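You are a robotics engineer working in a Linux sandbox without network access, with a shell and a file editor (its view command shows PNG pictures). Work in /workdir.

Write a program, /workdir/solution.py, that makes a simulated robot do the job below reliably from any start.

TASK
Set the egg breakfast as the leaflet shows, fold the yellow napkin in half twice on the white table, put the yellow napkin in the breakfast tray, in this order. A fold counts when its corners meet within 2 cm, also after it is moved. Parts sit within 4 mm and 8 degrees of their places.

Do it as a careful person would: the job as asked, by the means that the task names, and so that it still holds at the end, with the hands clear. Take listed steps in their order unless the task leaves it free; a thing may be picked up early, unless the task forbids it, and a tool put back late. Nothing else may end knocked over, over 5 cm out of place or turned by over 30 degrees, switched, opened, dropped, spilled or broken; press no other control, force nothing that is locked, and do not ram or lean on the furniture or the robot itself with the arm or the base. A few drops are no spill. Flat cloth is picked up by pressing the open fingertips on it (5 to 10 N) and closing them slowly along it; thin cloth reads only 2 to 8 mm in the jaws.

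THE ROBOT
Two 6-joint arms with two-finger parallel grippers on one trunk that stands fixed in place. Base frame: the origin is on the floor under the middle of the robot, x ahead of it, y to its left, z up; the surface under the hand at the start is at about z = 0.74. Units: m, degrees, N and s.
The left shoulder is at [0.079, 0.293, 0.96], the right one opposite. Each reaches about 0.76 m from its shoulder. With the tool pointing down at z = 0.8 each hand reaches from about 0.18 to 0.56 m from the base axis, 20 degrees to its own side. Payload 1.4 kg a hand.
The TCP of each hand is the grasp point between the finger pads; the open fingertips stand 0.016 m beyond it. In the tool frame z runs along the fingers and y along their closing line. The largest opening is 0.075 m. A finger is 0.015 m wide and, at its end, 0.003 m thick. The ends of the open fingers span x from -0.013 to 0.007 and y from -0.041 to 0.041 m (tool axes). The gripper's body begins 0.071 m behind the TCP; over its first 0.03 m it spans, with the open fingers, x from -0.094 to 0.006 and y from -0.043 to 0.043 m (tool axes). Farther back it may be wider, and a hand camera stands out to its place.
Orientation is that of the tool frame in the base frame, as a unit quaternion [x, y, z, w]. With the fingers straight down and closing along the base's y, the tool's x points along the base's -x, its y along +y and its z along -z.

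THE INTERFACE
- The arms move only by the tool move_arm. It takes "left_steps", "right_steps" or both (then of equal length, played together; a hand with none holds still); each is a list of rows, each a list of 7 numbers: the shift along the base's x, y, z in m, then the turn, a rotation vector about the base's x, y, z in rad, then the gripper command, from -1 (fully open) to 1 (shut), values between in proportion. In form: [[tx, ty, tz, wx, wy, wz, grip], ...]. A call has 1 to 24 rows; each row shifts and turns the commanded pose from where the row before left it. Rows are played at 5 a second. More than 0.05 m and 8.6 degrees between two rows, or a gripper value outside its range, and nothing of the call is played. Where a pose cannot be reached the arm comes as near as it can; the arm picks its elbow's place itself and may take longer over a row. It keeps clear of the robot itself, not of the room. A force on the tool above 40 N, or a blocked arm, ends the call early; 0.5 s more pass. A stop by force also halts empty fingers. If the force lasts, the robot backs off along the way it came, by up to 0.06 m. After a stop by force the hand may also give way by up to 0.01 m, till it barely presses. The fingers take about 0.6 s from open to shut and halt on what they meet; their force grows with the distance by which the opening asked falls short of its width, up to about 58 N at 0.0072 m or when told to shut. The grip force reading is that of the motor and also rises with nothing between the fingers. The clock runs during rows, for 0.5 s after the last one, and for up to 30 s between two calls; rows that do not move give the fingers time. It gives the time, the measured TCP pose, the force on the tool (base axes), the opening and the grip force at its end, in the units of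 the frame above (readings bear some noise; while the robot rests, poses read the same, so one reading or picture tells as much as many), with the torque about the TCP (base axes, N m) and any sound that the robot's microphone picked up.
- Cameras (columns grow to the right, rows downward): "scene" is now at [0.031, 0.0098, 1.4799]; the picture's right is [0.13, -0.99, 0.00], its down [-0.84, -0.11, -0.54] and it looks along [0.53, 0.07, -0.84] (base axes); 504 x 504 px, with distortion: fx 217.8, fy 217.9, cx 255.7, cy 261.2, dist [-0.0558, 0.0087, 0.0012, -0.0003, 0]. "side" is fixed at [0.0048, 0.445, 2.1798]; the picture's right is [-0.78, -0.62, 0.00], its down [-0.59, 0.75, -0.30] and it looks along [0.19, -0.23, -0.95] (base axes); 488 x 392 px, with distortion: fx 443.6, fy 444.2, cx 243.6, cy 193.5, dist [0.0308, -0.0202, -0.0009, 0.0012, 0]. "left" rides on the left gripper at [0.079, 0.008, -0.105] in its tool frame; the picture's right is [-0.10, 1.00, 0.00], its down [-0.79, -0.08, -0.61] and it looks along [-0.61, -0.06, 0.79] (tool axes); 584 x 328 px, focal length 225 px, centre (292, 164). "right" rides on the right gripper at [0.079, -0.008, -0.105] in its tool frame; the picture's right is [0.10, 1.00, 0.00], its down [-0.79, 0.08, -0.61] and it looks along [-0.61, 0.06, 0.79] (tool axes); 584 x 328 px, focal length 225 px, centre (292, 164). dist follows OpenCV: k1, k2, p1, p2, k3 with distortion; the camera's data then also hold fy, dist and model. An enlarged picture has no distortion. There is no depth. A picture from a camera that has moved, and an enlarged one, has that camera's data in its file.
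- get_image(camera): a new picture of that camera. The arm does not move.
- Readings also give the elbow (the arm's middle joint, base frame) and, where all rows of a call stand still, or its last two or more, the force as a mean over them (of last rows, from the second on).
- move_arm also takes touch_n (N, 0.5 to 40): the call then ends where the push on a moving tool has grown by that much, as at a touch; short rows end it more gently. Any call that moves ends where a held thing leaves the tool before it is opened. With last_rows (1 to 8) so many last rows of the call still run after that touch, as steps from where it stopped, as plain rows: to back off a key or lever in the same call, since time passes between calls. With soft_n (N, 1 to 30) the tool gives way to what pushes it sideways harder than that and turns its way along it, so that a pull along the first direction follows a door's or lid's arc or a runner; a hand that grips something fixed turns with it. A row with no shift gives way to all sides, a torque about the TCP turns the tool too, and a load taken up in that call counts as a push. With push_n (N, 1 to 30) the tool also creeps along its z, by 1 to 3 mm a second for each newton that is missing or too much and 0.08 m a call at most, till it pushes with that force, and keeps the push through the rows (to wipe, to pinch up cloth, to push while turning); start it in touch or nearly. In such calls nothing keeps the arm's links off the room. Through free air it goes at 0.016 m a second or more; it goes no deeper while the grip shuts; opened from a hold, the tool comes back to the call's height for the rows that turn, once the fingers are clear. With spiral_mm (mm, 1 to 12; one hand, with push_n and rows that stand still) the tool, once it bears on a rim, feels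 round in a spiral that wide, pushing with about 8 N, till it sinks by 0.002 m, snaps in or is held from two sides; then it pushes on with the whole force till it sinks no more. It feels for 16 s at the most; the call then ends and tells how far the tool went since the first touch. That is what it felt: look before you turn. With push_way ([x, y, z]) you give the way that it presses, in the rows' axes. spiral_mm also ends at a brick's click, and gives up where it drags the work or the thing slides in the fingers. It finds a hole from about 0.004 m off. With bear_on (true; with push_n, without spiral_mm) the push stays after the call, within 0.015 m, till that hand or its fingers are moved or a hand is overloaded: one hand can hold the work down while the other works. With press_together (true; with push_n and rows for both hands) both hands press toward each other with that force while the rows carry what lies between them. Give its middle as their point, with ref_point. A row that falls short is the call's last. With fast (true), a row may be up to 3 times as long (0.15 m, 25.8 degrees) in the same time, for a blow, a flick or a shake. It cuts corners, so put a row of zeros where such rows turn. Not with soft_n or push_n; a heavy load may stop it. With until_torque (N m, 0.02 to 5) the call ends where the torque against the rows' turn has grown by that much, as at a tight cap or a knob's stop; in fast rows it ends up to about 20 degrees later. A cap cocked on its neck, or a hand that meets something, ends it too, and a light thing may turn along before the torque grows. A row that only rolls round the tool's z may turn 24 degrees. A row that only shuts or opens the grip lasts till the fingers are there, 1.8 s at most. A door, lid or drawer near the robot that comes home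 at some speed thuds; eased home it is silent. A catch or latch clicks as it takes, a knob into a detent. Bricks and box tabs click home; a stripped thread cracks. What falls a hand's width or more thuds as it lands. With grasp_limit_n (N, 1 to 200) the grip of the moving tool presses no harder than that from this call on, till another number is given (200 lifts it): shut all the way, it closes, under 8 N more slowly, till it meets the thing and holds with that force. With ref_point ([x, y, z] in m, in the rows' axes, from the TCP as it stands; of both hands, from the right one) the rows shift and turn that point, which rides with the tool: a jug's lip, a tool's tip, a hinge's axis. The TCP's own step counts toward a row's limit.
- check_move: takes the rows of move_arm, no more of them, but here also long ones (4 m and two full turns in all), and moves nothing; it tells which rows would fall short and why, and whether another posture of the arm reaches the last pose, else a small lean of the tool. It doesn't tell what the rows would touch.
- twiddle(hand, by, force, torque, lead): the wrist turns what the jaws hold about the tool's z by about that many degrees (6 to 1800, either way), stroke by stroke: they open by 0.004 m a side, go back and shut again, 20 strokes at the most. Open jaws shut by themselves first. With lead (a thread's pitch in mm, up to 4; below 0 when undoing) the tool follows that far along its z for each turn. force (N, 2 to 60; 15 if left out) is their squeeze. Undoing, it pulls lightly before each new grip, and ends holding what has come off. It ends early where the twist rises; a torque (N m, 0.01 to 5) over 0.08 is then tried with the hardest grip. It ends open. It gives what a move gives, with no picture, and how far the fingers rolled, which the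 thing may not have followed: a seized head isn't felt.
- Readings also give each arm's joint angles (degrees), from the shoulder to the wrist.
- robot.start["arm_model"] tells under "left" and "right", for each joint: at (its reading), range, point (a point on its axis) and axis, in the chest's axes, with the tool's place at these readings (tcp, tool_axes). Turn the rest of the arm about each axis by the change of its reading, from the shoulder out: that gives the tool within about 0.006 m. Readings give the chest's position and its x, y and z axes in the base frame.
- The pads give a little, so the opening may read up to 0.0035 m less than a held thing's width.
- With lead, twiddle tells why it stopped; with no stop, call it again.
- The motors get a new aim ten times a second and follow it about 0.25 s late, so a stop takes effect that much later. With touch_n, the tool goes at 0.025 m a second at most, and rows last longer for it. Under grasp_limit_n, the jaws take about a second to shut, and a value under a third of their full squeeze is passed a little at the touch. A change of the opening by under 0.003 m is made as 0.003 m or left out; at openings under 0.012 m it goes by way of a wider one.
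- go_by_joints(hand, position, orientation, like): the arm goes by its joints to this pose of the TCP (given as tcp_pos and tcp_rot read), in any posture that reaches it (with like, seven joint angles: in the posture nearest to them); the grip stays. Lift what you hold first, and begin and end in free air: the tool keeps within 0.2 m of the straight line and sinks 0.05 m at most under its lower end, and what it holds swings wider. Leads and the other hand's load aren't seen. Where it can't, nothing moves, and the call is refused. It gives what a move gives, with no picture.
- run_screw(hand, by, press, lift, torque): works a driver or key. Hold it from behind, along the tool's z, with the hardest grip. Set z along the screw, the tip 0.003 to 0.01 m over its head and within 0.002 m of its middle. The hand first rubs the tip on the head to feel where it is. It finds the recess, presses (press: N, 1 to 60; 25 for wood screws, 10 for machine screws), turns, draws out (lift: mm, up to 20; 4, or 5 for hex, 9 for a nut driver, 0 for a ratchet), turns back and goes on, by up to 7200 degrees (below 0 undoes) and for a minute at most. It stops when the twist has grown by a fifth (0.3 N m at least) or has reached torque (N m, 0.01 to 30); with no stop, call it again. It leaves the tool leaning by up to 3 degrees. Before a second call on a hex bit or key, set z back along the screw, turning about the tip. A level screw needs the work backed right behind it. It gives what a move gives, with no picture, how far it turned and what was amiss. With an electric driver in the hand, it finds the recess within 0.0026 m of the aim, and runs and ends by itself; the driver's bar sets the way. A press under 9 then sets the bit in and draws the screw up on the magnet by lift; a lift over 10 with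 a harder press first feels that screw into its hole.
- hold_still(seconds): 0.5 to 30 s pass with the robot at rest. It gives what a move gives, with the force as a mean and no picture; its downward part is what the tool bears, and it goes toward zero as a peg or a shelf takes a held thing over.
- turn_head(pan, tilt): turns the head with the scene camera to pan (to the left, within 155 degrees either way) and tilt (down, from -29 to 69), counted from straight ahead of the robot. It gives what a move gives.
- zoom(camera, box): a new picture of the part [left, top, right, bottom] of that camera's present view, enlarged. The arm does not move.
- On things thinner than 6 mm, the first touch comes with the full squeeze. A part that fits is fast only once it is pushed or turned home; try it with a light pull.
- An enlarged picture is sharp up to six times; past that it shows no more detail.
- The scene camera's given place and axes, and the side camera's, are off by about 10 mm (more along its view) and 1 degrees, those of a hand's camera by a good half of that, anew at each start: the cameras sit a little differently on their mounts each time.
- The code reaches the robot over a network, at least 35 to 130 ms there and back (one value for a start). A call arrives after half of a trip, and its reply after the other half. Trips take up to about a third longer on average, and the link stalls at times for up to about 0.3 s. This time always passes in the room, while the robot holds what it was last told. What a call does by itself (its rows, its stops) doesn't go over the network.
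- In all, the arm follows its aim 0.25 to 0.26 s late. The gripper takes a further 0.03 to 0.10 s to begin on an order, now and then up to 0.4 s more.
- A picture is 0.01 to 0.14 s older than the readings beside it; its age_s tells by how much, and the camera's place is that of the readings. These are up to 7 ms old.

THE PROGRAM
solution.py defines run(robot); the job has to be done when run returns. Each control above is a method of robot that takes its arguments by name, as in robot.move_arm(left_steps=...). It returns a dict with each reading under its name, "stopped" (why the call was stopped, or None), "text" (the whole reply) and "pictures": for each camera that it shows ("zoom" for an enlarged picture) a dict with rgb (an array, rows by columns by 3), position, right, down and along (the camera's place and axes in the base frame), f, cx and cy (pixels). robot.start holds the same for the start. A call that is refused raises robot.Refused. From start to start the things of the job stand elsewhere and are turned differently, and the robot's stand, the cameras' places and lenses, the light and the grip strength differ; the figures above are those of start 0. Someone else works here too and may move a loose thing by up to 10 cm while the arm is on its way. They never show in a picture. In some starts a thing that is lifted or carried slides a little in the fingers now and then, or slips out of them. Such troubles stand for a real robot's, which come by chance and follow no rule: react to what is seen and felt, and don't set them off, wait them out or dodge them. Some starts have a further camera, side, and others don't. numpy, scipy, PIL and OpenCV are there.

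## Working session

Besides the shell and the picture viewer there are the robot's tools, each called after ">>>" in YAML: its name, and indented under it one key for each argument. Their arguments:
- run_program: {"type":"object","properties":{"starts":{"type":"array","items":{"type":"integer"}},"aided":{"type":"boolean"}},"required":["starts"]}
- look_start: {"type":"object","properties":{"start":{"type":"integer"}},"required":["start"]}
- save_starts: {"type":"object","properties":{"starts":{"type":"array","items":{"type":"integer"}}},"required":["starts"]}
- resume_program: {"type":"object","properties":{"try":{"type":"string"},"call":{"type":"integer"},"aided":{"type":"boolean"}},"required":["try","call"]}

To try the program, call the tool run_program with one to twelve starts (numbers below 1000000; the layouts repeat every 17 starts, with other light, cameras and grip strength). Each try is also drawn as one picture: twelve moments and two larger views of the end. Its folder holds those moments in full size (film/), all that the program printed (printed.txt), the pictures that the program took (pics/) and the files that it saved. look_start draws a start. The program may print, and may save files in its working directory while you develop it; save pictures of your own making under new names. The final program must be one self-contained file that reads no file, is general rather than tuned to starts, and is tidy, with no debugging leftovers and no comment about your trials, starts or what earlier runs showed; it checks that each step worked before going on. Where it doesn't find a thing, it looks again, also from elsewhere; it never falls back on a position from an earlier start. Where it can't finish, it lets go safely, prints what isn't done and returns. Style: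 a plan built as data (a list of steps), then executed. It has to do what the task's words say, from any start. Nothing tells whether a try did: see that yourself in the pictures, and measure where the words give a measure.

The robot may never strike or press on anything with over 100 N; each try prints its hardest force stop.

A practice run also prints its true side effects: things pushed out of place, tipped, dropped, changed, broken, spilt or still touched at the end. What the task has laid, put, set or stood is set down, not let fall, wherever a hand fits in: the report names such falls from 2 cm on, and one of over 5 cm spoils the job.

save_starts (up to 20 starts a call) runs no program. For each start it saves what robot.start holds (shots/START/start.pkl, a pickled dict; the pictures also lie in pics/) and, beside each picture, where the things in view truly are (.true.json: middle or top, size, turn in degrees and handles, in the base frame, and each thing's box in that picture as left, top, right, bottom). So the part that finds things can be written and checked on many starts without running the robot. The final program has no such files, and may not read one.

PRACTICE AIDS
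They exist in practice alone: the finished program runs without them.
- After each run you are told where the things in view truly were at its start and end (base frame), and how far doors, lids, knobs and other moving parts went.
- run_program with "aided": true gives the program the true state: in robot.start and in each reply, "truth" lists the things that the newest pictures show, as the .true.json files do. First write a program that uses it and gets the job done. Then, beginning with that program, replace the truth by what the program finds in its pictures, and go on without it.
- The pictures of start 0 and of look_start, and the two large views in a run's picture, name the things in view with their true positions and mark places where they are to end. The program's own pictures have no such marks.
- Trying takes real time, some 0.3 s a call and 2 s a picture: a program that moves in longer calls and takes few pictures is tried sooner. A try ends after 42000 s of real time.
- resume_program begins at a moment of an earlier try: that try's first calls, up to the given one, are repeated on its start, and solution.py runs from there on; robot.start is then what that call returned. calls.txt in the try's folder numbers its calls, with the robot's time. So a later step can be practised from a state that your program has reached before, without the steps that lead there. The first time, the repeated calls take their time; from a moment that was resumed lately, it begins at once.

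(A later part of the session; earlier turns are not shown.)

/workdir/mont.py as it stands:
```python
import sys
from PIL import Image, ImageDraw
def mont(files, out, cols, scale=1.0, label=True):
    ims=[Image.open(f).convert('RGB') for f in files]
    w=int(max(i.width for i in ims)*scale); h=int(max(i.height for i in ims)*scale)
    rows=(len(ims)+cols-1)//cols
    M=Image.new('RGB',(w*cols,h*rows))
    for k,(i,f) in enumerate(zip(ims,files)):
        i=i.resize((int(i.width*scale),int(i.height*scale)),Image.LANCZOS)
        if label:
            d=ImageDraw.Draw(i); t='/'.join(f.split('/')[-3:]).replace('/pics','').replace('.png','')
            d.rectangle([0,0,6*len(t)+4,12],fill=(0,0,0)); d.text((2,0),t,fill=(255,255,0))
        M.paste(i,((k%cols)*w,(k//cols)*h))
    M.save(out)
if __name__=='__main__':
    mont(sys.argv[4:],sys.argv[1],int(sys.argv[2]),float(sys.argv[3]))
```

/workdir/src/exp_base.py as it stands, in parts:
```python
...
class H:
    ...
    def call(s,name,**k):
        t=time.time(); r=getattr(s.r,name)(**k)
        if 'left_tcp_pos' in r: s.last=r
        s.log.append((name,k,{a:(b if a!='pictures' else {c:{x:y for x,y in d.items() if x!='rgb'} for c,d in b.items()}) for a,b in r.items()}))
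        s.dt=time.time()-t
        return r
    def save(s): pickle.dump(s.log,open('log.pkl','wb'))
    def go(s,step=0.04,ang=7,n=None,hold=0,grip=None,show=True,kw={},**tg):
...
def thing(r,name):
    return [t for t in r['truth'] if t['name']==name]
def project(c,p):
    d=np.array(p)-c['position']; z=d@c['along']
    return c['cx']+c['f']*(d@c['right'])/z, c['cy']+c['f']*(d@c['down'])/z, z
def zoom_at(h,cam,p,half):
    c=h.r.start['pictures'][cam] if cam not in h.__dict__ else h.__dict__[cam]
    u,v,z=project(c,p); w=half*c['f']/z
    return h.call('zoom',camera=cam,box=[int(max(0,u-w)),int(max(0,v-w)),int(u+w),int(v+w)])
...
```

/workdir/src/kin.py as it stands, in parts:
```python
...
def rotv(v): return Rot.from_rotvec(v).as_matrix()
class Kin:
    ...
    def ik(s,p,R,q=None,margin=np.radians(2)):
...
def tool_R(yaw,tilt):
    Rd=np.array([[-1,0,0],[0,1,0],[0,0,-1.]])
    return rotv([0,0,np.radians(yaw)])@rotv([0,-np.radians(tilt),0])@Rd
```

>>> run_program:
  starts: [0]
  aided: true

```text
start 0: the program ran to its end; ended at 37 s after 34 calls; force stops 0; side effects: none; picture: runs/005_start0/film.png
truly, at the start (base frame, m): breakfast tray middle [0.46, -0.02, 0.751], turned -96.0 degrees; egg cup middle [0.412, -0.222, 0.765], turned -91.0 degrees; brown boiled egg middle [0.511, -0.377, 0.768], turned -163.0 degrees; egg cup middle [0.43, -0.41, 0.761], turned 118.0 degrees; white boiled egg middle [0.487, -0.223, 0.776], turned -91.0 degrees; salt shaker middle [0.562, -0.225, 0.772], turned -91.0 degrees; pepper shaker middle [0.561, -0.292, 0.772], turned -91.0 degrees; wooden egg spoon middle [0.331, -0.255, 0.756], turned -91.0 degrees; yellow napkin middle [0.44, 0.292, 0.742], its own corners [[0.619, 0.116,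 0.74], [0.619, 0.469, 0.74], [0.259, 0.466, 0.74], [0.259, 0.116, 0.74]], 100% lying open; white table top [0.596, -0.19, 0.74], turned 90.0 degrees; breakfast tray top [0.403, -0.014, 0.746], turned -96.0 degrees; egg cup tray middle [0.436, -0.257, 0.748], turned -91.0 degrees
truly, at the end (base frame, m): breakfast tray middle [0.46, -0.02, 0.751], turned -96.0 degrees; egg cup middle [0.412, -0.222, 0.765], turned -91.0 degrees; brown boiled egg middle [0.511, -0.377, 0.768], turned -163.0 degrees; egg cup middle [0.43, -0.41, 0.761], turned 118.0 degrees; white boiled egg middle [0.487, -0.223, 0.776], turned -91.0 degrees; salt shaker middle [0.562, -0.225, 0.772], turned -91.0 degrees; pepper shaker middle [0.561, -0.292, 0.772], turned -91.0 degrees; wooden egg spoon middle [0.331, -0.255, 0.756], turned -91.0 degrees; yellow napkin middle [0.424, 0.303, 0.741], its own corners [[0.592, 0.12, 0.74], [0.601, 0.479, 0.74], [0.256, 0.449, 0.74], [0.267, 0.148, 0.74]], 92% lying open; white table top [0.596, -0.19, 0.74], turned 90.0 degrees; breakfast tray top [0.403, -0.013, 0.746], turned -96.0 degrees; egg cup tray middle [0.436, -0.257, 0.748], turned -91.0 degrees
re': [0.425, 0.301, 0.741], 'top_z': 0.752, 'own_corners': [[0.6, 0.12, 0.74], [0.601, 0.48, 0.74], [0.256, 0.447, 0.74], [0.267, 0.145, 0.74]], 'lies_open': 0.93}
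t=25.9 dt=3.9 l p [0.2839 0.4378 0.9119] err [ -6.1  -2.2 -18.1] [-0.5  0.9 -0.2] F [0.1, 0.4, -2.8] gap 0.0 43.8  []
t=25.9 dt=3.9 r p [0.2943 0.1341 0.8954] err [  4.3  -7.9 -34.6] [-1.7  1.1 -1.1] F [2.8, 3.5, -0.4] gap 0.0 40.9  []
   napkin {'centre': [0.425, 0.301, 0.741], 'top_z': 0.752, 'own_corners': [[0.6, 0.12, 0.74], [0.601, 0.48, 0.74], [0.256, 0.447, 0.74], [0.267, 0.145, 0.74]], 'lies_open': 0.93}
t=28.5 dt=3.9 l p [0.3809 0.4411 0.8589] err [ -9.1   1.1 -11.1] [ 0.6  0.6 -0.4] F [-4.3, -1.5, -0.9] gap 0.0 44.3  []
t=28.5 dt=3.9 r p [0.3918 0.1366 0.8498] err [  1.8  -5.4 -20.2] [-1.2 -0.4 -1.2] F [-4.6, -6.5, 1.4] gap 0.0 40.9  []
   napkin {'centre': [0.425, 0.301, 0.741], 'top_z': 0.752, 'own_corners': [[0.6, 0.12, 0.74], [0.601, 0.48, 0.74], [0.256, 0.447, 0.74], [0.267, 0.145, 0.74]], 'lies_open': 0.93}
t=30.5 dt=6.5 l p [0.4591 0.4445 0.7689] err [-0.9  4.5 -6.1] [ 0.7 -0.  -0. ] F [-3.0, -0.1, 3.0] gap 0.0 43.7  []
t=30.5 dt=6.5 r p [0.4647 0.1417 0.766 ] err [ 4.7 -0.3 -9. ] [-0.1 -1.1 -0.8] F [-8.0, -8.0, 4.0] gap 0.0 41.2  []
   napkin {'centre': [0.426, 0.301, 0.741], 'top_z': 0.752, 'own_corners': [[0.602, 0.122, 0.74], [0.6, 0.481, 0.74], [0.256, 0.447, 0.74], [0.269, 0.145, 0.74]], 'lies_open': 0.93}
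t=32.5 dt=15.6 l p [0.4591 0.4434 0.7686] err [-0.9  3.4 -6.4] [ 0.7 -0.   0.1] F [-0.7, -0.3, 2.0] gap 0.0381 0.0  []
t=32.5 dt=15.6 r p [0.4685 0.1406 0.7664] err [ 8.5 -1.4 -8.6] [ 0.2 -1.4 -1.3] F [-5.5, -4.7, 3.5] gap 0.0378 0.0  []
t=34.2 dt=10.9 l p [0.4735 0.44   0.8405] err [ -6.5   0.  -19.5] [-0.3  1.2 -0.2] F [-0.3, 0.7, -3.2] gap 0.0381 0.1  []
t=34.2 dt=10.9 r p [0.4769 0.1324 0.8174] err [ -3.1  -9.6 -42.6] [-2.4  0.8 -1.1] F [2.3, 2.5, -2.3] gap 0.0378 0.1  []
   napkin {'centre': [0.424, 0.303, 0.741], 'top_z': 0.753, 'own_corners': [[0.592, 0.12, 0.74], [0.601, 0.479, 0.74], [0.256, 0.449, 0.74], [0.267, 0.148, 0.74]], 'lies_open': 0.92}
t=37.0 dt=6.6 l p [0.2473 0.5478 0.9707] err [-2.7 -2.2 -9.3] [-0.1 -0.4 -0.8] F [0.0, -1.6, -1.0] gap 0.0381 0.1  []
t=37.0 dt=6.6 r p [ 0.3344 -0.2063  0.9214] err [  4.4  -6.3 -28.6] [-2.1  0.2 -0.3] F [5.0, 2.9, 0.6] gap 0.0378 0.1  []
   napkin {'centre': [0.424, 0.303, 0.741], 'top_z': 0.753, 'own_corners': [[0.592, 0.12, 0.74], [0.601, 0.479, 0.74], [0.256, 0.449, 0.74], [0.267, 0.148, 0.74]], 'lies_open': 0.92}
```

```bash
cd /workdir; d=$(ls -d runs/* | tail -1); python3 mont.py tmp/m.png 4 0.7 $(ls $d/pics/*.png | grep -v 000_)
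```

```text
(no output)
```

View /workdir/tmp/m.png

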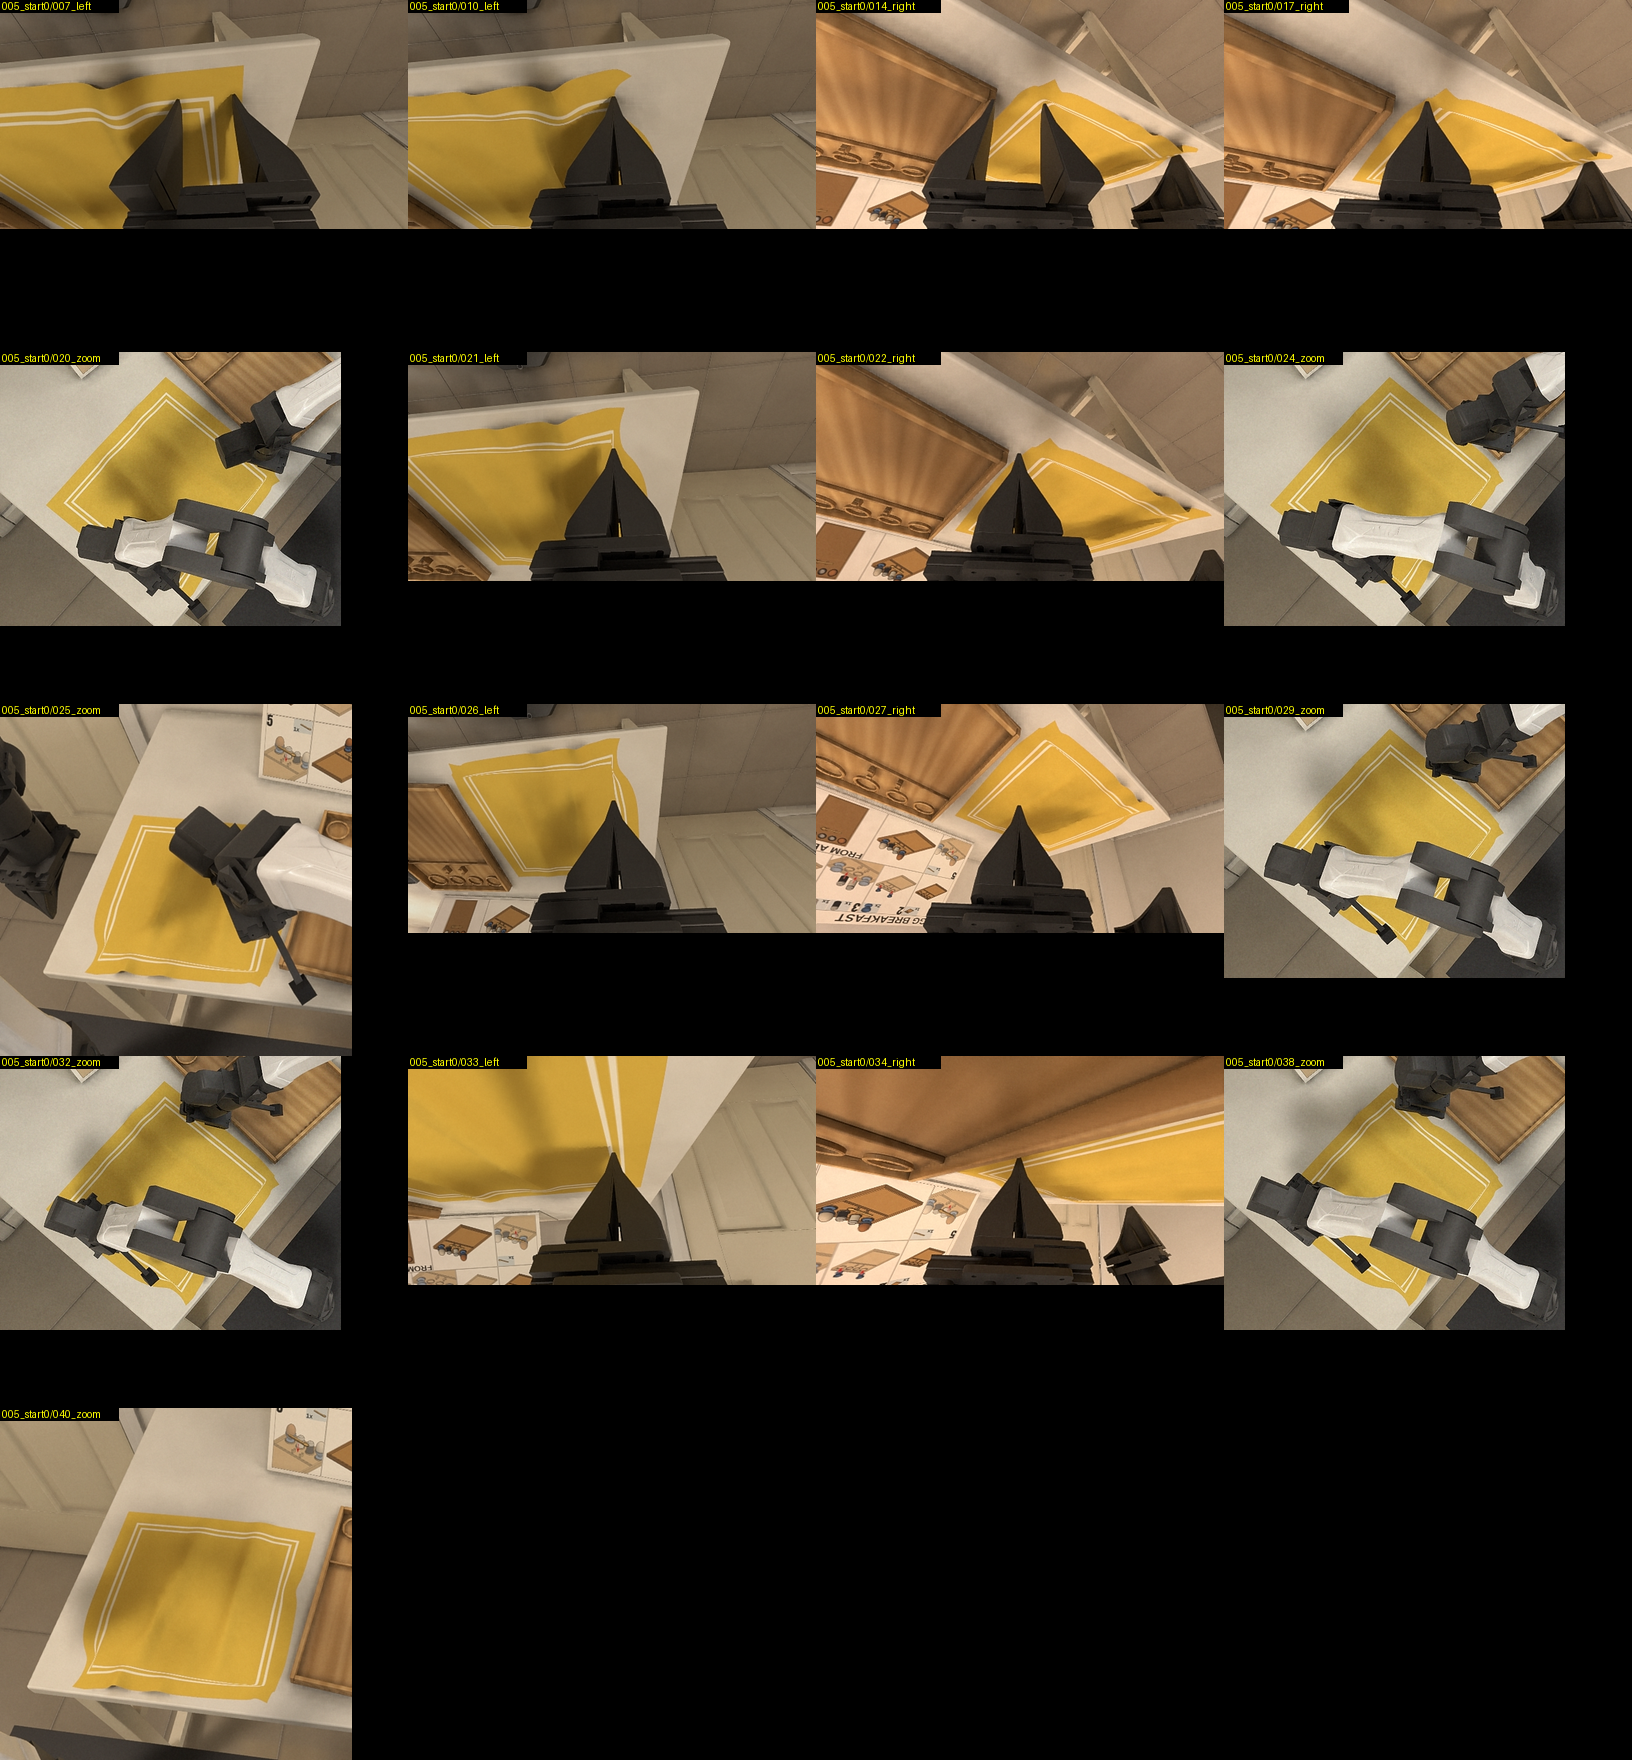

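```bash
cd /workdir; d=$(ls -d runs/* | tail -1); head -22 $d/printed.txt | cut -c1-220; python3 - <<'EOF'
import pickle
L=pickle.load(open('runs/005_start0/log.pkl','rb'))
for n,a,r in L:
    if 'push_n' in a: print([k for k in r if not k.startswith(('left_','right_','chest','head'))], r['text'][:200].split('left_tcp')[0])
EOF
```

```text
t=2.6 dt=6.2 l p [0.2872 0.4359 0.854 ] err [2.2 0.9 4. ] [ 0.3 -0.6  0.1] F [-0.1, -1.8, 1.3] gap 0.075 0.0  []
t=2.6 dt=6.2 r p [ 0.3255 -0.1043  0.9227] err [-4.5 -4.3  2.7] [0.1 0.6 0. ] F [-3.9, -4.0, -0.7] gap 0.075 0.0  []
t=4.7 dt=4.2 r p [0.2853 0.1457 0.8567] err [ 0.3 -1.3  6.7] [0.8 0.2 0.3] F [-2.5, -6.5, -0.5] gap 0.075 0.1  []
t=5.8 dt=2.7 l p [0.2875 0.437  0.8036] err [2.5 2.  3.6] [ 0.5 -0.6  0.2] F [1.8, -0.8, 2.0] gap 0.045 0.1  []
t=6.8 dt=4.6 l p [0.2885 0.4376 0.7712] err [3.5 2.6 3.2] [ 0.5 -0.6  0.1] F [0.6, -0.6, 2.8] gap 0.045 0.1  []
t=9.5 dt=21.7 l p [0.2873 0.4371 0.7566] err [  2.3   2.1 -11.4] [ 0.3 -0.3  0.1] F [-2.3, -1.3, 8.6] gap 0.045 0.0  []
, tilt: [7.3, 57.4]
t=13.1 dt=31.4 l p [0.2874 0.4359 0.7568] err [  2.4   0.9 -11.2] [ 0.1 -0.2  0.2] F [-2.1, -2.1, 8.9] gap 0.0 43.4  []
t=14.2 dt=8.9 r p [0.2865 0.1474 0.8118] err [ 1.5  0.4 11.8] [ 1.  -0.1 -0. ] F [-0.9, -3.0, 1.9] gap 0.0447 0.1  []
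t=15.3 dt=8.8 r p [0.2866 0.1484 0.784 ] err [ 1.6  1.4 16. ] [ 0.9 -0.1 -0. ] F [1.8, 2.2, 4.5] gap 0.0447 0.7  []
t=18.0 dt=26.4 r p [0.2875 0.1478 0.7827] err [ 2.5  0.8 14.7] [ 0.8 -0.  -0. ] F [-3.3, -5.8, 7.9] gap 0.0447 0.2  []
, tilt: [7.3, 57.4]
t=22.0 dt=38.4 r p [0.2927 0.1566 0.7634] err [ 7.7  9.6 -4.6] [ 1.7 -0.5  0.4] F [-4.9, -5.2, 8.5] gap 0.0 40.8  []
t=23.6 dt=13.9 l p [0.2801 0.4363 0.8028] err [ -4.9  -3.7 -17.2] [-0.5  0.9 -0.1] F [0.3, 0.4, -2.6] gap 0.0 43.4  []
t=23.6 dt=13.9 r p [0.284  0.1335 0.7839] err [ -1.   -8.5 -36.1] [-2.3  1.2  0.2] F [3.9, 8.3, -2.5] gap 0.0 41.5  []
   napkin {'centre': [0.425, 0.301, 0.741], 'top_z': 0.752, 'own_corners': [[0.6, 0.12, 0.74], [0.601, 0.48, 0.74], [0.256, 0.447, 0.74], [0.267, 0.145, 0.74]], 'lies_open': 0.93}
t=25.9 dt=3.9 l p [0.2839 0.4378 0.9119] err [ -6.1  -2.2 -18.1] [-0.5  0.9 -0.2] F [0.1, 0.4, -2.8] gap 0.0 43.8  []
t=25.9 dt=3.9 r p [0.2943 0.1341 0.8954] err [  4.3  -7.9 -34.6] [-1.7  1.1 -1.1] F [2.8, 3.5, -0.4] gap 0.0 40.9  []
   napkin {'centre': [0.425, 0.301, 0.741], 'top_z': 0.752, 'own_corners': [[0.6, 0.12, 0.74], [0.601, 0.48, 0.74], [0.256, 0.447, 0.74], [0.267, 0.145, 0.74]], 'lies_open': 0.93}
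t=28.5 dt=3.9 l p [0.3809 0.4411 0.8589] err [ -9.1   1.1 -11.1] [ 0.6  0.6 -0.4] F [-4.3, -1.5, -0.9] gap 0.0 44.3  []
t=28.5 dt=3.9 r p [0.3918 0.1366 0.8498] err [  1.8  -5.4 -20.2] [-1.2 -0.4 -1.2] F [-4.6, -6.5, 1.4] gap 0.0 40.9  []
   napkin {'centre': [0.425, 0.301, 0.741], 'top_z': 0.752, 'own_corners': [[0.6, 0.12, 0.74], [0.601, 0.48, 0.74], [0.256, 0.447, 0.74], [0.267, 0.145, 0.74]], 'lies_open': 0.93}
['stopped', 'text', 't', "left joints allow a turn about the tool's z of", 'truth', 'pictures'] t: 9.5

['stopped', 'text', 't', "left joints allow a turn about the tool's z of", 'truth', 'pictures'] t: 13.1

['stopped', 'text', 't', "right joints allow a turn about the tool's z of", 'truth', 'pictures'] t: 18.0

['stopped', 'text', 't', "right joints allow a turn about the tool's z of", 'truth', 'pictures'] t: 22.0
```

```bash
cd /workdir
cat > src/e4.py <<'EOF'
def run(robot):
    h=H(robot); rng=np.random.default_rng(1)
    K={s:Kin(robot.start['arm_model'][s],np.array([0,0,.96])) for s in('left','right')}
    tr=[t for t in thing(robot.start,'breakfast tray') if 'centre' in t][0]; c=np.array(tr['centre'])
    park={'left':([0.25,0.55,0.98],tool_R(45,0)),'right':([0.25,-0.55,0.98],tool_R(-45,0))}
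    h.go(**park,grip=0.9)
    zoom_at(h,'scene',c,0.22)
    zoom_at(h,'scene',c+[0,-0.27,0],0.22)
    zoom_at(h,'scene',[0.78,c[1]+0.03,0.87],0.22)
    for s,sg,n in (('right',1,22),('left',-1,10)):
        P=[]
        while len(P)<n:
            R=tool_R(sg*rng.uniform(-50,110),rng.uniform(-20,40))@rotv([np.radians(rng.uniform(-20,20)),0,0])
            p=c+rng.uniform(-.04,.04,3)-R@np.array([-0.35,0,0.94])*rng.uniform(0.24,0.36)-R@np.array([0.079,0,-0.105])
            q,ok=K[s].ik(p,R,margin=0.15)
            if ok and p[2]>0.86 and q[2]>0.6 and q[2]<2.5 and p[0]>0.22 and p[0]<0.6: P.append((q,p,R))
        q=K[s].q0
        while P:
            i=np.argmin([np.abs(x[0]-q).max() for x in P]); q,p,R=P.pop(i)
            h.go(**{s:(p,R)},hold=1,step=0.049,ang=8.4,show=False)
            h.call('get_image',camera=s)
        h.go(**{s:park[s]},step=0.049,ang=8.4,show=False)
    h.save()
EOF
cat src/kin.py src/exp_base.py src/e4.py > solution.py
```

```text
(no output)
```

>>> run_program:
  starts: [0,8,14]
  aided: true

```text
start 0: the program ran to its end; ended at 71 s after 70 calls; force stops 0; side effects: none; picture: runs/006_start0/film.png
truly, at the start (base frame, m): breakfast tray middle [0.46, -0.02, 0.751], turned -96.0 degrees; egg cup middle [0.412, -0.222, 0.765], turned -91.0 degrees; brown boiled egg middle [0.511, -0.377, 0.768], turned -163.0 degrees; egg cup middle [0.43, -0.41, 0.761], turned 118.0 degrees; white boiled egg middle [0.487, -0.223, 0.776], turned -91.0 degrees; salt shaker middle [0.562, -0.225, 0.772], turned -91.0 degrees; pepper shaker middle [0.561, -0.292, 0.772], turned -91.0 degrees; wooden egg spoon middle [0.331, -0.255, 0.756], turned -91.0 degrees; yellow napkin middle [0.44, 0.292, 0.742], its own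 corners [[0.619, 0.116, 0.74], [0.619, 0.469, 0.74], [0.259, 0.466, 0.74], [0.259, 0.116, 0.74]], 100% lying open; white table top [0.596, -0.19, 0.74], turned 90.0 degrees; breakfast tray top [0.403, -0.014, 0.746], turned -96.0 degrees; egg cup tray middle [0.436, -0.257, 0.748], turned -91.0 degrees
truly, at the end (base frame, m): breakfast tray middle [0.46, -0.02, 0.751], turned -96.0 degrees; egg cup middle [0.412, -0.222, 0.765], turned -91.0 degrees; brown boiled egg middle [0.511, -0.377, 0.768], turned -163.0 degrees; egg cup middle [0.43, -0.41, 0.761], turned 118.0 degrees; white boiled egg middle [0.487, -0.223, 0.776], turned -91.0 degrees; salt shaker middle [0.562, -0.225, 0.772], turned -91.0 degrees; pepper shaker middle [0.561, -0.292, 0.772], turned -91.0 degrees; wooden egg spoon middle [0.331, -0.255, 0.756], turned -91.0 degrees; yellow napkin middle [0.44, 0.292, 0.742], its own corners [[0.619, 0.116, 0.74], [0.619, 0.469, 0.74], [0.259, 0.466, 0.74], [0.259, 0.116, 0.74]], 100% lying open; white table top [0.596, -0.19, 0.74], turned 90.0 degrees; breakfast tray top [0.403, -0.014, 0.746], turned -96.0 degrees; egg cup tray middle [0.436, -0.257, 0.748], turned -91.0 degrees
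t=2.6 dt=7.1 l p [0.2484 0.5502 0.9788] err [-1.6  0.2 -1.2] [ 0.1 -0.1  0. ] F [-3.9, -6.9, -3.7] gap 0.0039 0.0  []
t=2.6 dt=7.1 r p [ 0.2465 -0.5461  0.9815] err [-3.5  3.9  1.5] [-0.2  0.7  1. ] F [-3.6, 4.8, -2.4] gap 0.0039 0.0  []

start 8: the program ran to its end; ended at 66 s after 70 calls; force stops 0; side effects: none; picture: runs/006_start8/film.png
truly, at the start (base frame, m): breakfast tray middle [0.491, -0.028, 0.751], turned -93.0 degrees; egg cup middle [0.416, -0.246, 0.765], turned -81.0 degrees; brown boiled egg middle [0.512, -0.378, 0.763], turned 29.0 degrees; egg cup middle [0.426, -0.313, 0.765], turned -81.0 degrees; white boiled egg middle [0.49, -0.234, 0.776], turned -81.0 degrees; salt shaker middle [0.564, -0.223, 0.772], turned -81.0 degrees; pepper shaker middle [0.574, -0.29, 0.772], turned -81.0 degrees; wooden egg spoon middle [0.342, -0.292, 0.756], turned -81.0 degrees; yellow napkin middle [0.48, 0.325, 0.742], its own corners [[0.667, 0.157, 0.74], [0.651, 0.511, 0.74], [0.292, 0.491, 0.74], [0.307, 0.142, 0.74]], 100% lying open; white table top [0.596, -0.19, 0.74], turned 90.0 degrees; breakfast tray top [0.434, -0.024, 0.746], turned -93.0 degrees; egg cup tray middle [0.445, -0.276, 0.748], turned -81.0 degrees
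truly, at the end (base frame, m): breakfast tray middle [0.491, -0.028, 0.751], turned -93.0 degrees; egg cup middle [0.416, -0.246, 0.765], turned -81.0 degrees; brown boiled egg middle [0.512, -0.378, 0.763], turned 29.0 degrees; egg cup middle [0.426, -0.313, 0.765], turned -81.0 degrees; white boiled egg middle [0.49, -0.234, 0.776], turned -81.0 degrees; salt shaker middle [0.564, -0.223, 0.772], turned -81.0 degrees; pepper shaker middle [0.574, -0.29, 0.772], turned -81.0 degrees; wooden egg spoon middle [0.342, -0.292, 0.756], turned -81.0 degrees; yellow napkin middle [0.48, 0.325, 0.742], its own corners [[0.667, 0.157, 0.74], [0.651, 0.511, 0.74], [0.292, 0.491, 0.74], [0.307, 0.142, 0.74]], 100% lying open; white table top [0.596, -0.19, 0.74], turned 90.0 degrees; breakfast tray top [0.434, -0.024, 0.746], turned -93.0 degrees; egg cup tray middle [0.445, -0.276, 0.748], turned -81.0 degrees
t=2.9 dt=8.4 l p [0.2489 0.5489 0.9805] err [-1.1 -1.1  0.5] [0.7 0.1 0. ] F [-4.4, -6.0, -3.6] gap 0.0041 0.1  []
t=2.9 dt=8.4 r p [ 0.2528 -0.5517  0.9783] err [ 2.8 -1.7 -1.7] [-0.3  0.1  0.7] F [2.8, -3.4, 1.0] gap 0.0041 0.1  []

start 14: the program ran to its end; ended at 71 s after 70 calls; force stops 0; side effects: none; picture: runs/006_start14/film.png
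truly, at the start (base frame, m): breakfast tray middle [0.477, -0.071, 0.751], turned 92.0 degrees; egg cup middle [0.405, -0.352, 0.765], turned 90.0 degrees; brown boiled egg middle [0.398, -0.307, 0.765], turned 53.0 degrees; egg cup middle [0.5, -0.441, 0.761], turned 12.0 degrees; white boiled egg middle [0.428, -0.456, 0.768], turned -26.0 degrees; salt shaker middle [0.583, -0.276, 0.772], turned -90.0 degrees; pepper shaker middle [0.583, -0.344, 0.772], turned -90.0 degrees; wooden egg spoon middle [0.353, -0.311, 0.756], turned -90.0 degrees; yellow napkin middle [0.471, 0.249, 0.742], its own corners [[0.65, 0.073, 0.74], [0.651, 0.426, 0.74], [0.29, 0.423, 0.74], [0.29, 0.074, 0.74]], 100% lying open; white table top [0.596, -0.24, 0.74], turned 90.0 degrees; breakfast tray top [0.535, -0.069, 0.746], turned 92.0 degrees; egg cup tray middle [0.458, -0.31, 0.748], turned -90.0 degrees
truly, at the end (base frame, m): breakfast tray middle [0.477, -0.071, 0.751], turned 92.0 degrees; egg cup middle [0.405, -0.352, 0.765], turned 90.0 degrees; brown boiled egg middle [0.398, -0.307, 0.765], turned 53.0 degrees; egg cup middle [0.5, -0.441, 0.761], turned 12.0 degrees; white boiled egg middle [0.428, -0.456, 0.768], turned -26.0 degrees; salt shaker middle [0.583, -0.276, 0.772], turned -90.0 degrees; pepper shaker middle [0.583, -0.344, 0.772], turned -90.0 degrees; wooden egg spoon middle [0.353, -0.311, 0.756], turned -90.0 degrees; yellow napkin middle [0.471, 0.249, 0.742], its own corners [[0.65, 0.073, 0.74], [0.651, 0.426, 0.74], [0.29, 0.423, 0.74], [0.29, 0.074, 0.74]], 100% lying open; white table top [0.596, -0.24, 0.74], turned 90.0 degrees; breakfast tray top [0.535, -0.069, 0.746], turned 92.0 degrees; egg cup tray middle [0.458, -0.31, 0.748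], turned -90.0 degrees
t=2.9 dt=8.2 l p [0.2505 0.5478 0.9809] err [ 0.5 -2.2  0.9] [ 0.7 -0.2  0.3] F [-4.5, -5.7, -2.0] gap 0.004 0.0  []
t=2.9 dt=8.2 r p [ 0.2479 -0.5473  0.9812] err [-2.1  2.7  1.2] [-0.1  0.4  0.7] F [-4.6, 6.7, -3.2] gap 0.004 0.1  []
```

```bash
cd /workdir; ls runs; python3 mont.py tmp/m.png 3 1 $(ls runs/00[78]*/pics/*zoom.png); grep -ho '{"name": "brown boiled egg[^}]*}' shots/{8,14}/pics/000_scene.true.json
```

```text
002_start0
003_start0
004_start0
005_start0
006_start0
006_start14
006_start8
{"name": "brown boiled egg", "centre": [0.512, -0.378, 0.763], "size": [0.042, 0.042, 0.057], "yaw": 29.0, "tilt": 76, "foot_top_z": [0.727, 0.798], "box": [367, 257, 384, 269]}
{"name": "brown boiled egg", "centre": [0.398, -0.307, 0.765], "size": [0.042, 0.042, 0.057], "yaw": 53.0, "tilt": 100, "foot_top_z": [0.736, 0.794], "box": [330, 266, 343, 280]}ls: cannot access 'runs/00[78]*/pics/*zoom.png': No such file or directory
Traceback (most recent call last):
  File "/workdir/mont.py", line 16, in <module>
    mont(sys.argv[4:],sys.argv[1],int(sys.argv[2]),float(sys.argv[3]))
    ~~~~^^^^^^^^^^^^^^^^^^^^^^^^^^^^^^^^^^^^^^^^^^^^^^^^^^^^^^^^^^^^^^
  File "/workdir/mont.py", line 5, in mont
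    w=int(max(i.width for i in ims)*scale); h=int(max(i.height for i in ims)*scale)
          ~~~^^^^^^^^^^^^^^^^^^^^^^
ValueError: max() iterable argument is empty
```

View /workdir/tmp/m.png

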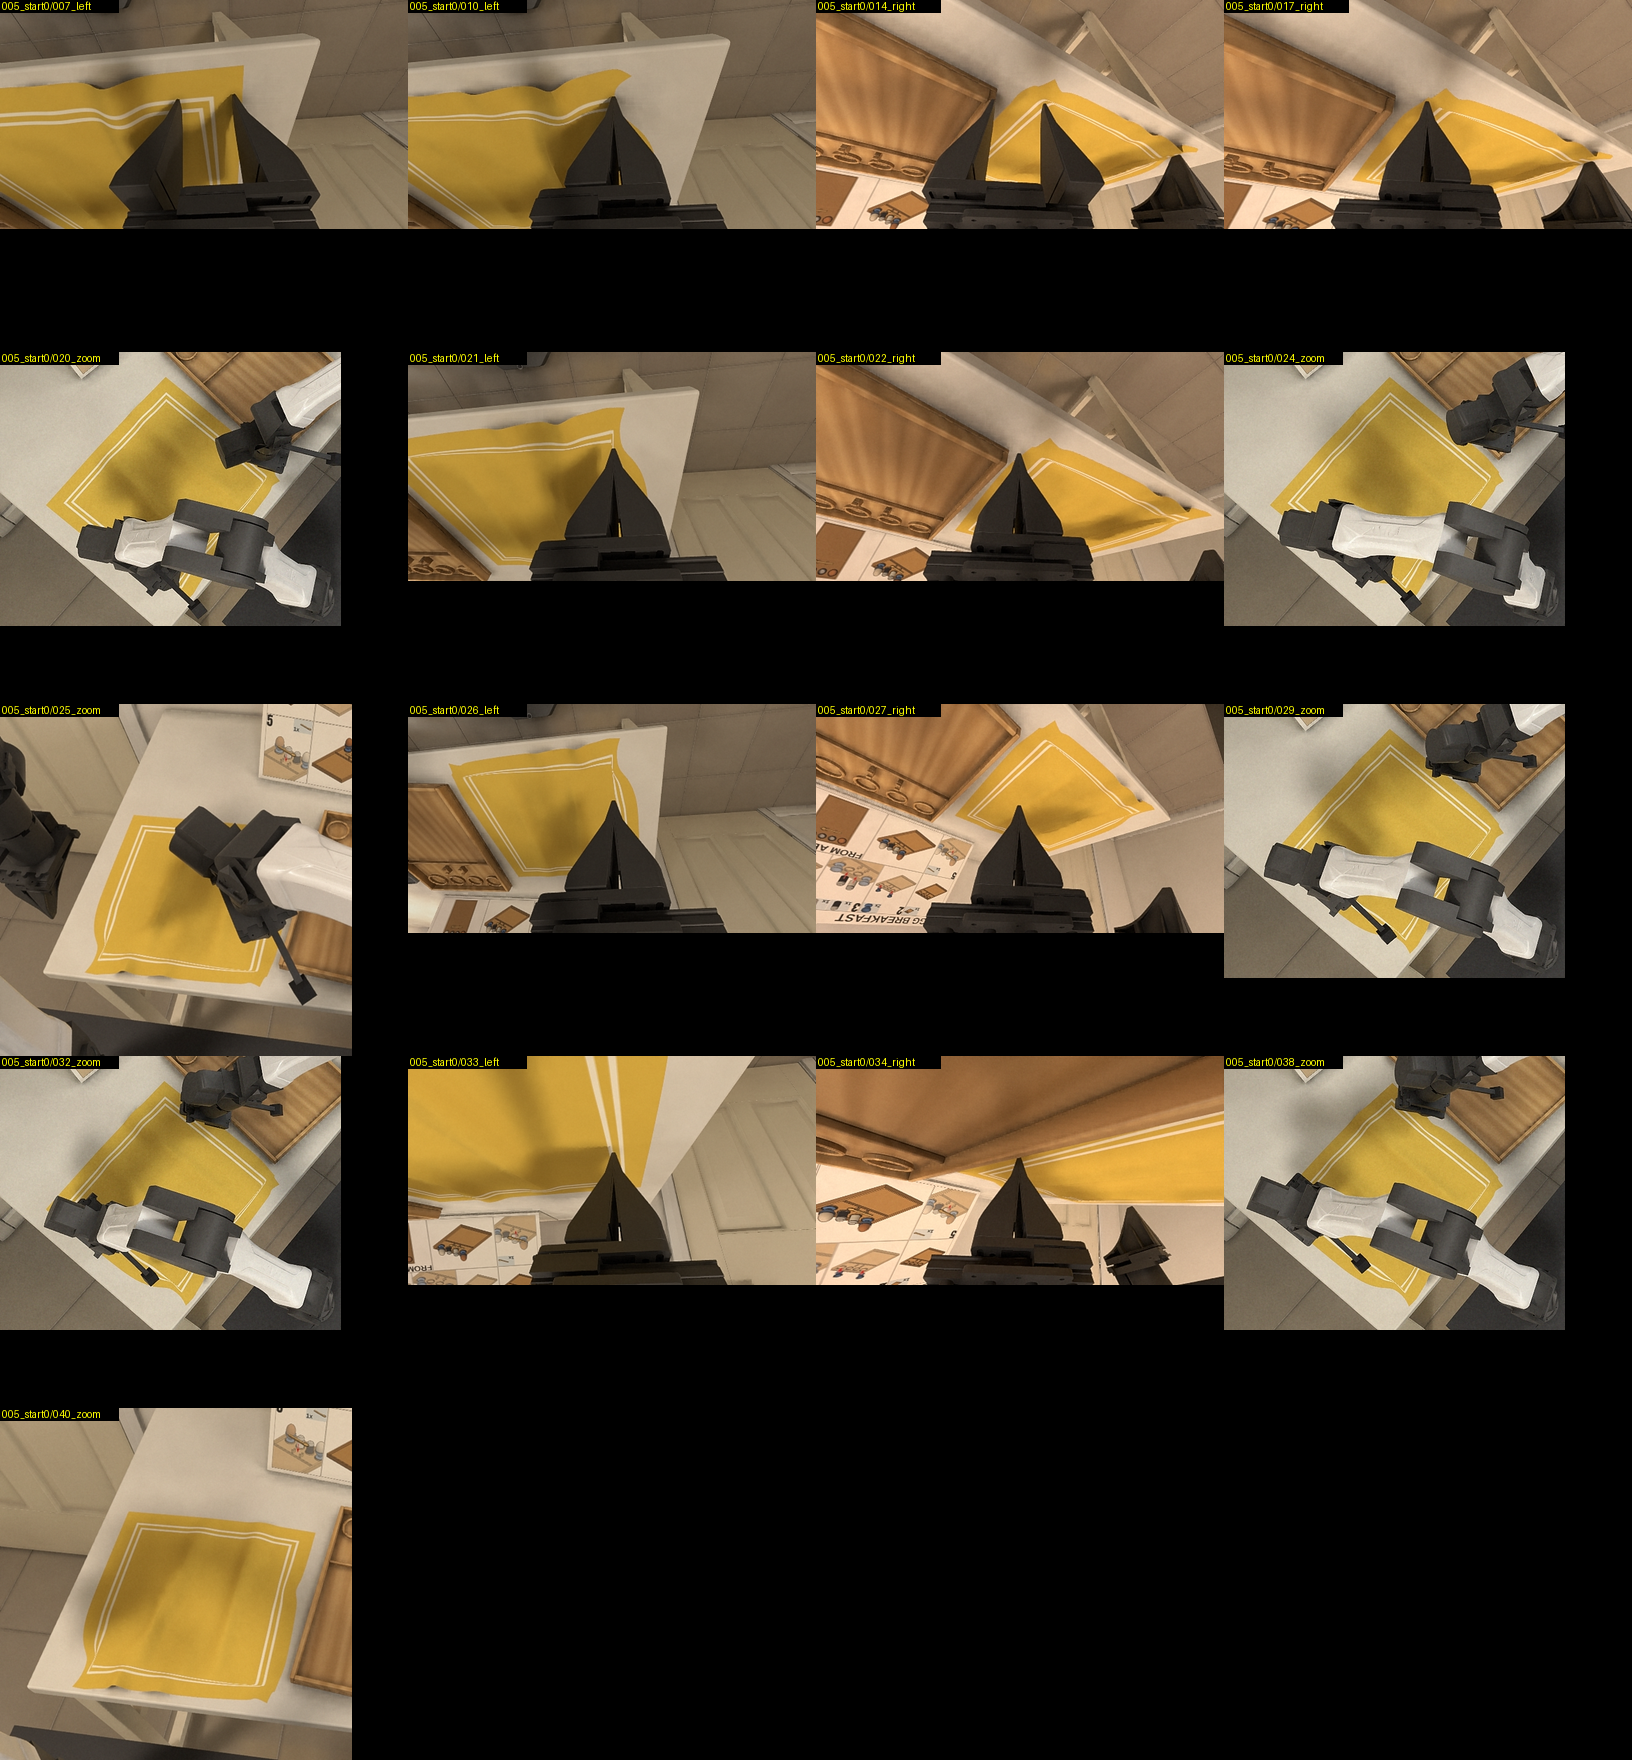

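```bash
cd /workdir; python3 mont.py tmp/m.png 3 1 $(ls runs/006_start{8,14}/pics/*zoom.png)
```

```text
(no output)
```

View /workdir/tmp/m.png

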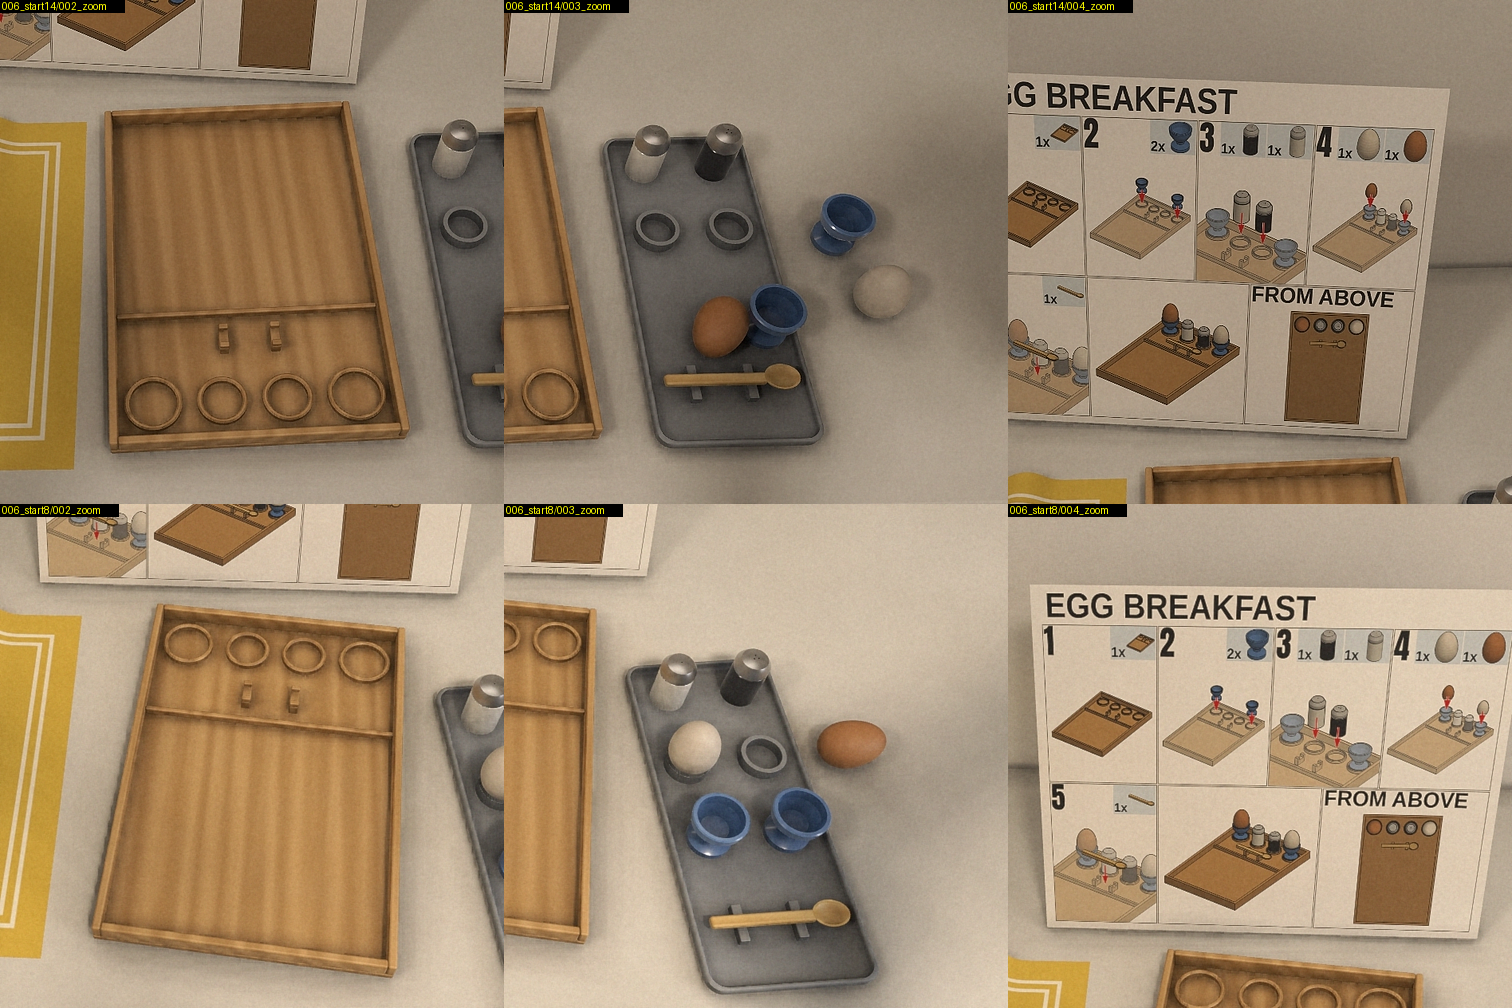

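```bash
cd /workdir; cat > src/e5.py <<'EOF'
def hz(h,s,p,half):
    c=h.call('get_image',camera=s)['pictures'][s] if s not in h.__dict__ else h.__dict__[s]
    h.__dict__[s]=c
    u,v,z=project(c,p); w=half*c['f']/z
    u=np.clip(u,w*584/328,584-w*584/328); v=np.clip(v,w,328-w)
    h.call('zoom',camera=s,box=[int(u-w*584/328),int(v-w),int(u+w*584/328),int(v+w)])
def run(robot):
    h=H(robot)
    h.go(left=([0.25,0.55,0.98],tool_R(45,0)),right=([0.40,-0.48,0.93],tool_R(0,40)))
    def view(p,R,targets):
        h.go(right=(p,R),hold=1,show=False); h.__dict__.pop('right',None)
        for t,w in targets: hz(h,'right',t,w)
    view([0.42,-0.47,0.83],tool_R(15,58),[([0.43,-0.41,0.761],0.042),([0.511,-0.377,0.768],0.045),([0.561,-0.292,0.772],0.05),([0.412,-0.222,0.765],0.045)])
    h.go(right=([0.42,-0.4,0.92],tool_R(10,40)),show=False)
    view([0.38,-0.26,0.84],tool_R(5,35),[([0.331,-0.255,0.756],0.045)])
    view([0.31,-0.26,0.82],tool_R(0,0),[([0.331,-0.255,0.756],0.045)])
    view([0.33,-0.25,0.85],tool_R(80,30),[([0.331,-0.255,0.756],0.045)])
    view([0.52,-0.24,0.86],tool_R(5,55),[([0.487,-0.223,0.776],0.045),([0.562,-0.225,0.772],0.045),([0.487,-0.292,0.75],0.035)])
    h.go(right=([0.50,-0.05,0.88],tool_R(20,40)),show=False)
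    view([0.58,-0.03,0.80],tool_R(5,42),[([0.595,-0.07,0.75],0.045),([0.545,-0.03,0.755],0.03)])
    view([0.52,-0.03,0.82],tool_R(30,15),[([0.595,-0.04,0.75],0.06),([0.545,-0.03,0.755],0.03)])
    view([0.52,-0.03,0.81],tool_R(75,25),[([0.595,-0.04,0.75],0.06),([0.545,-0.03,0.755],0.03)])
    h.save()
EOF
cat src/kin.py src/exp_base.py src/e5.py > solution.py
```

```text
(no output)
```

>>> run_program:
  starts: [0]
  aided: true

```text
start 0: the program ran to its end; ended at 28 s after 35 calls; force stops 0; side effects: none; picture: runs/007_start0/film.png
truly, at the start (base frame, m): breakfast tray middle [0.46, -0.02, 0.751], turned -96.0 degrees; egg cup middle [0.412, -0.222, 0.765], turned -91.0 degrees; brown boiled egg middle [0.511, -0.377, 0.768], turned -163.0 degrees; egg cup middle [0.43, -0.41, 0.761], turned 118.0 degrees; white boiled egg middle [0.487, -0.223, 0.776], turned -91.0 degrees; salt shaker middle [0.562, -0.225, 0.772], turned -91.0 degrees; pepper shaker middle [0.561, -0.292, 0.772], turned -91.0 degrees; wooden egg spoon middle [0.331, -0.255, 0.756], turned -91.0 degrees; yellow napkin middle [0.44, 0.292, 0.742], its own corners [[0.619, 0.116, 0.74], [0.619, 0.469, 0.74], [0.259, 0.466, 0.74], [0.259, 0.116, 0.74]], 100% lying open; white table top [0.596, -0.19, 0.74], turned 90.0 degrees; breakfast tray top [0.403, -0.014, 0.746], turned -96.0 degrees; egg cup tray middle [0.436, -0.257, 0.748], turned -91.0 degrees
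truly, at the end (base frame, m): breakfast tray middle [0.46, -0.02, 0.751], turned -96.0 degrees; egg cup middle [0.412, -0.222, 0.765], turned -91.0 degrees; brown boiled egg middle [0.511, -0.377, 0.768], turned -163.0 degrees; egg cup middle [0.43, -0.41, 0.761], turned 118.0 degrees; white boiled egg middle [0.487, -0.223, 0.776], turned -91.0 degrees; salt shaker middle [0.562, -0.225, 0.772], turned -91.0 degrees; pepper shaker middle [0.561, -0.292, 0.772], turned -91.0 degrees; wooden egg spoon middle [0.331, -0.255, 0.756], turned -91.0 degrees; yellow napkin middle [0.44, 0.292, 0.742], its own corners [[0.619, 0.116, 0.74], [0.619, 0.469, 0.74], [0.259, 0.466, 0.74], [0.259, 0.116, 0.74]], 100% lying open; white table top [0.596, -0.19, 0.74], turned 90.0 degrees; breakfast tray top [0.403, -0.014, 0.746], turned -96.0 degrees; egg cup tray middle [0.436, -0.257, 0.748], turned -91.0 degrees; leaflet middle [0.8, 0.016, 0.873], turned -98.0 degrees
t=2.8 dt=5.3 l p [0.2495 0.5487 0.9808] err [-0.5 -1.3  0.8] [ 0.4 -0.1  0. ] F [-2.3, -4.5, -2.3] gap 0.075 0.0  []
t=2.8 dt=5.3 r p [ 0.3996 -0.4815  0.9367] err [-0.4 -1.5  6.7] [-0.7 -0.1  0.1] F [2.7, -0.7, 2.9] gap 0.075 0.0  []
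```

```bash
cd /workdir; python3 mont.py tmp/m.png 3 1 $(ls runs/007_start0/pics/*zoom.png | head -15)
```

```text
(no output)
```

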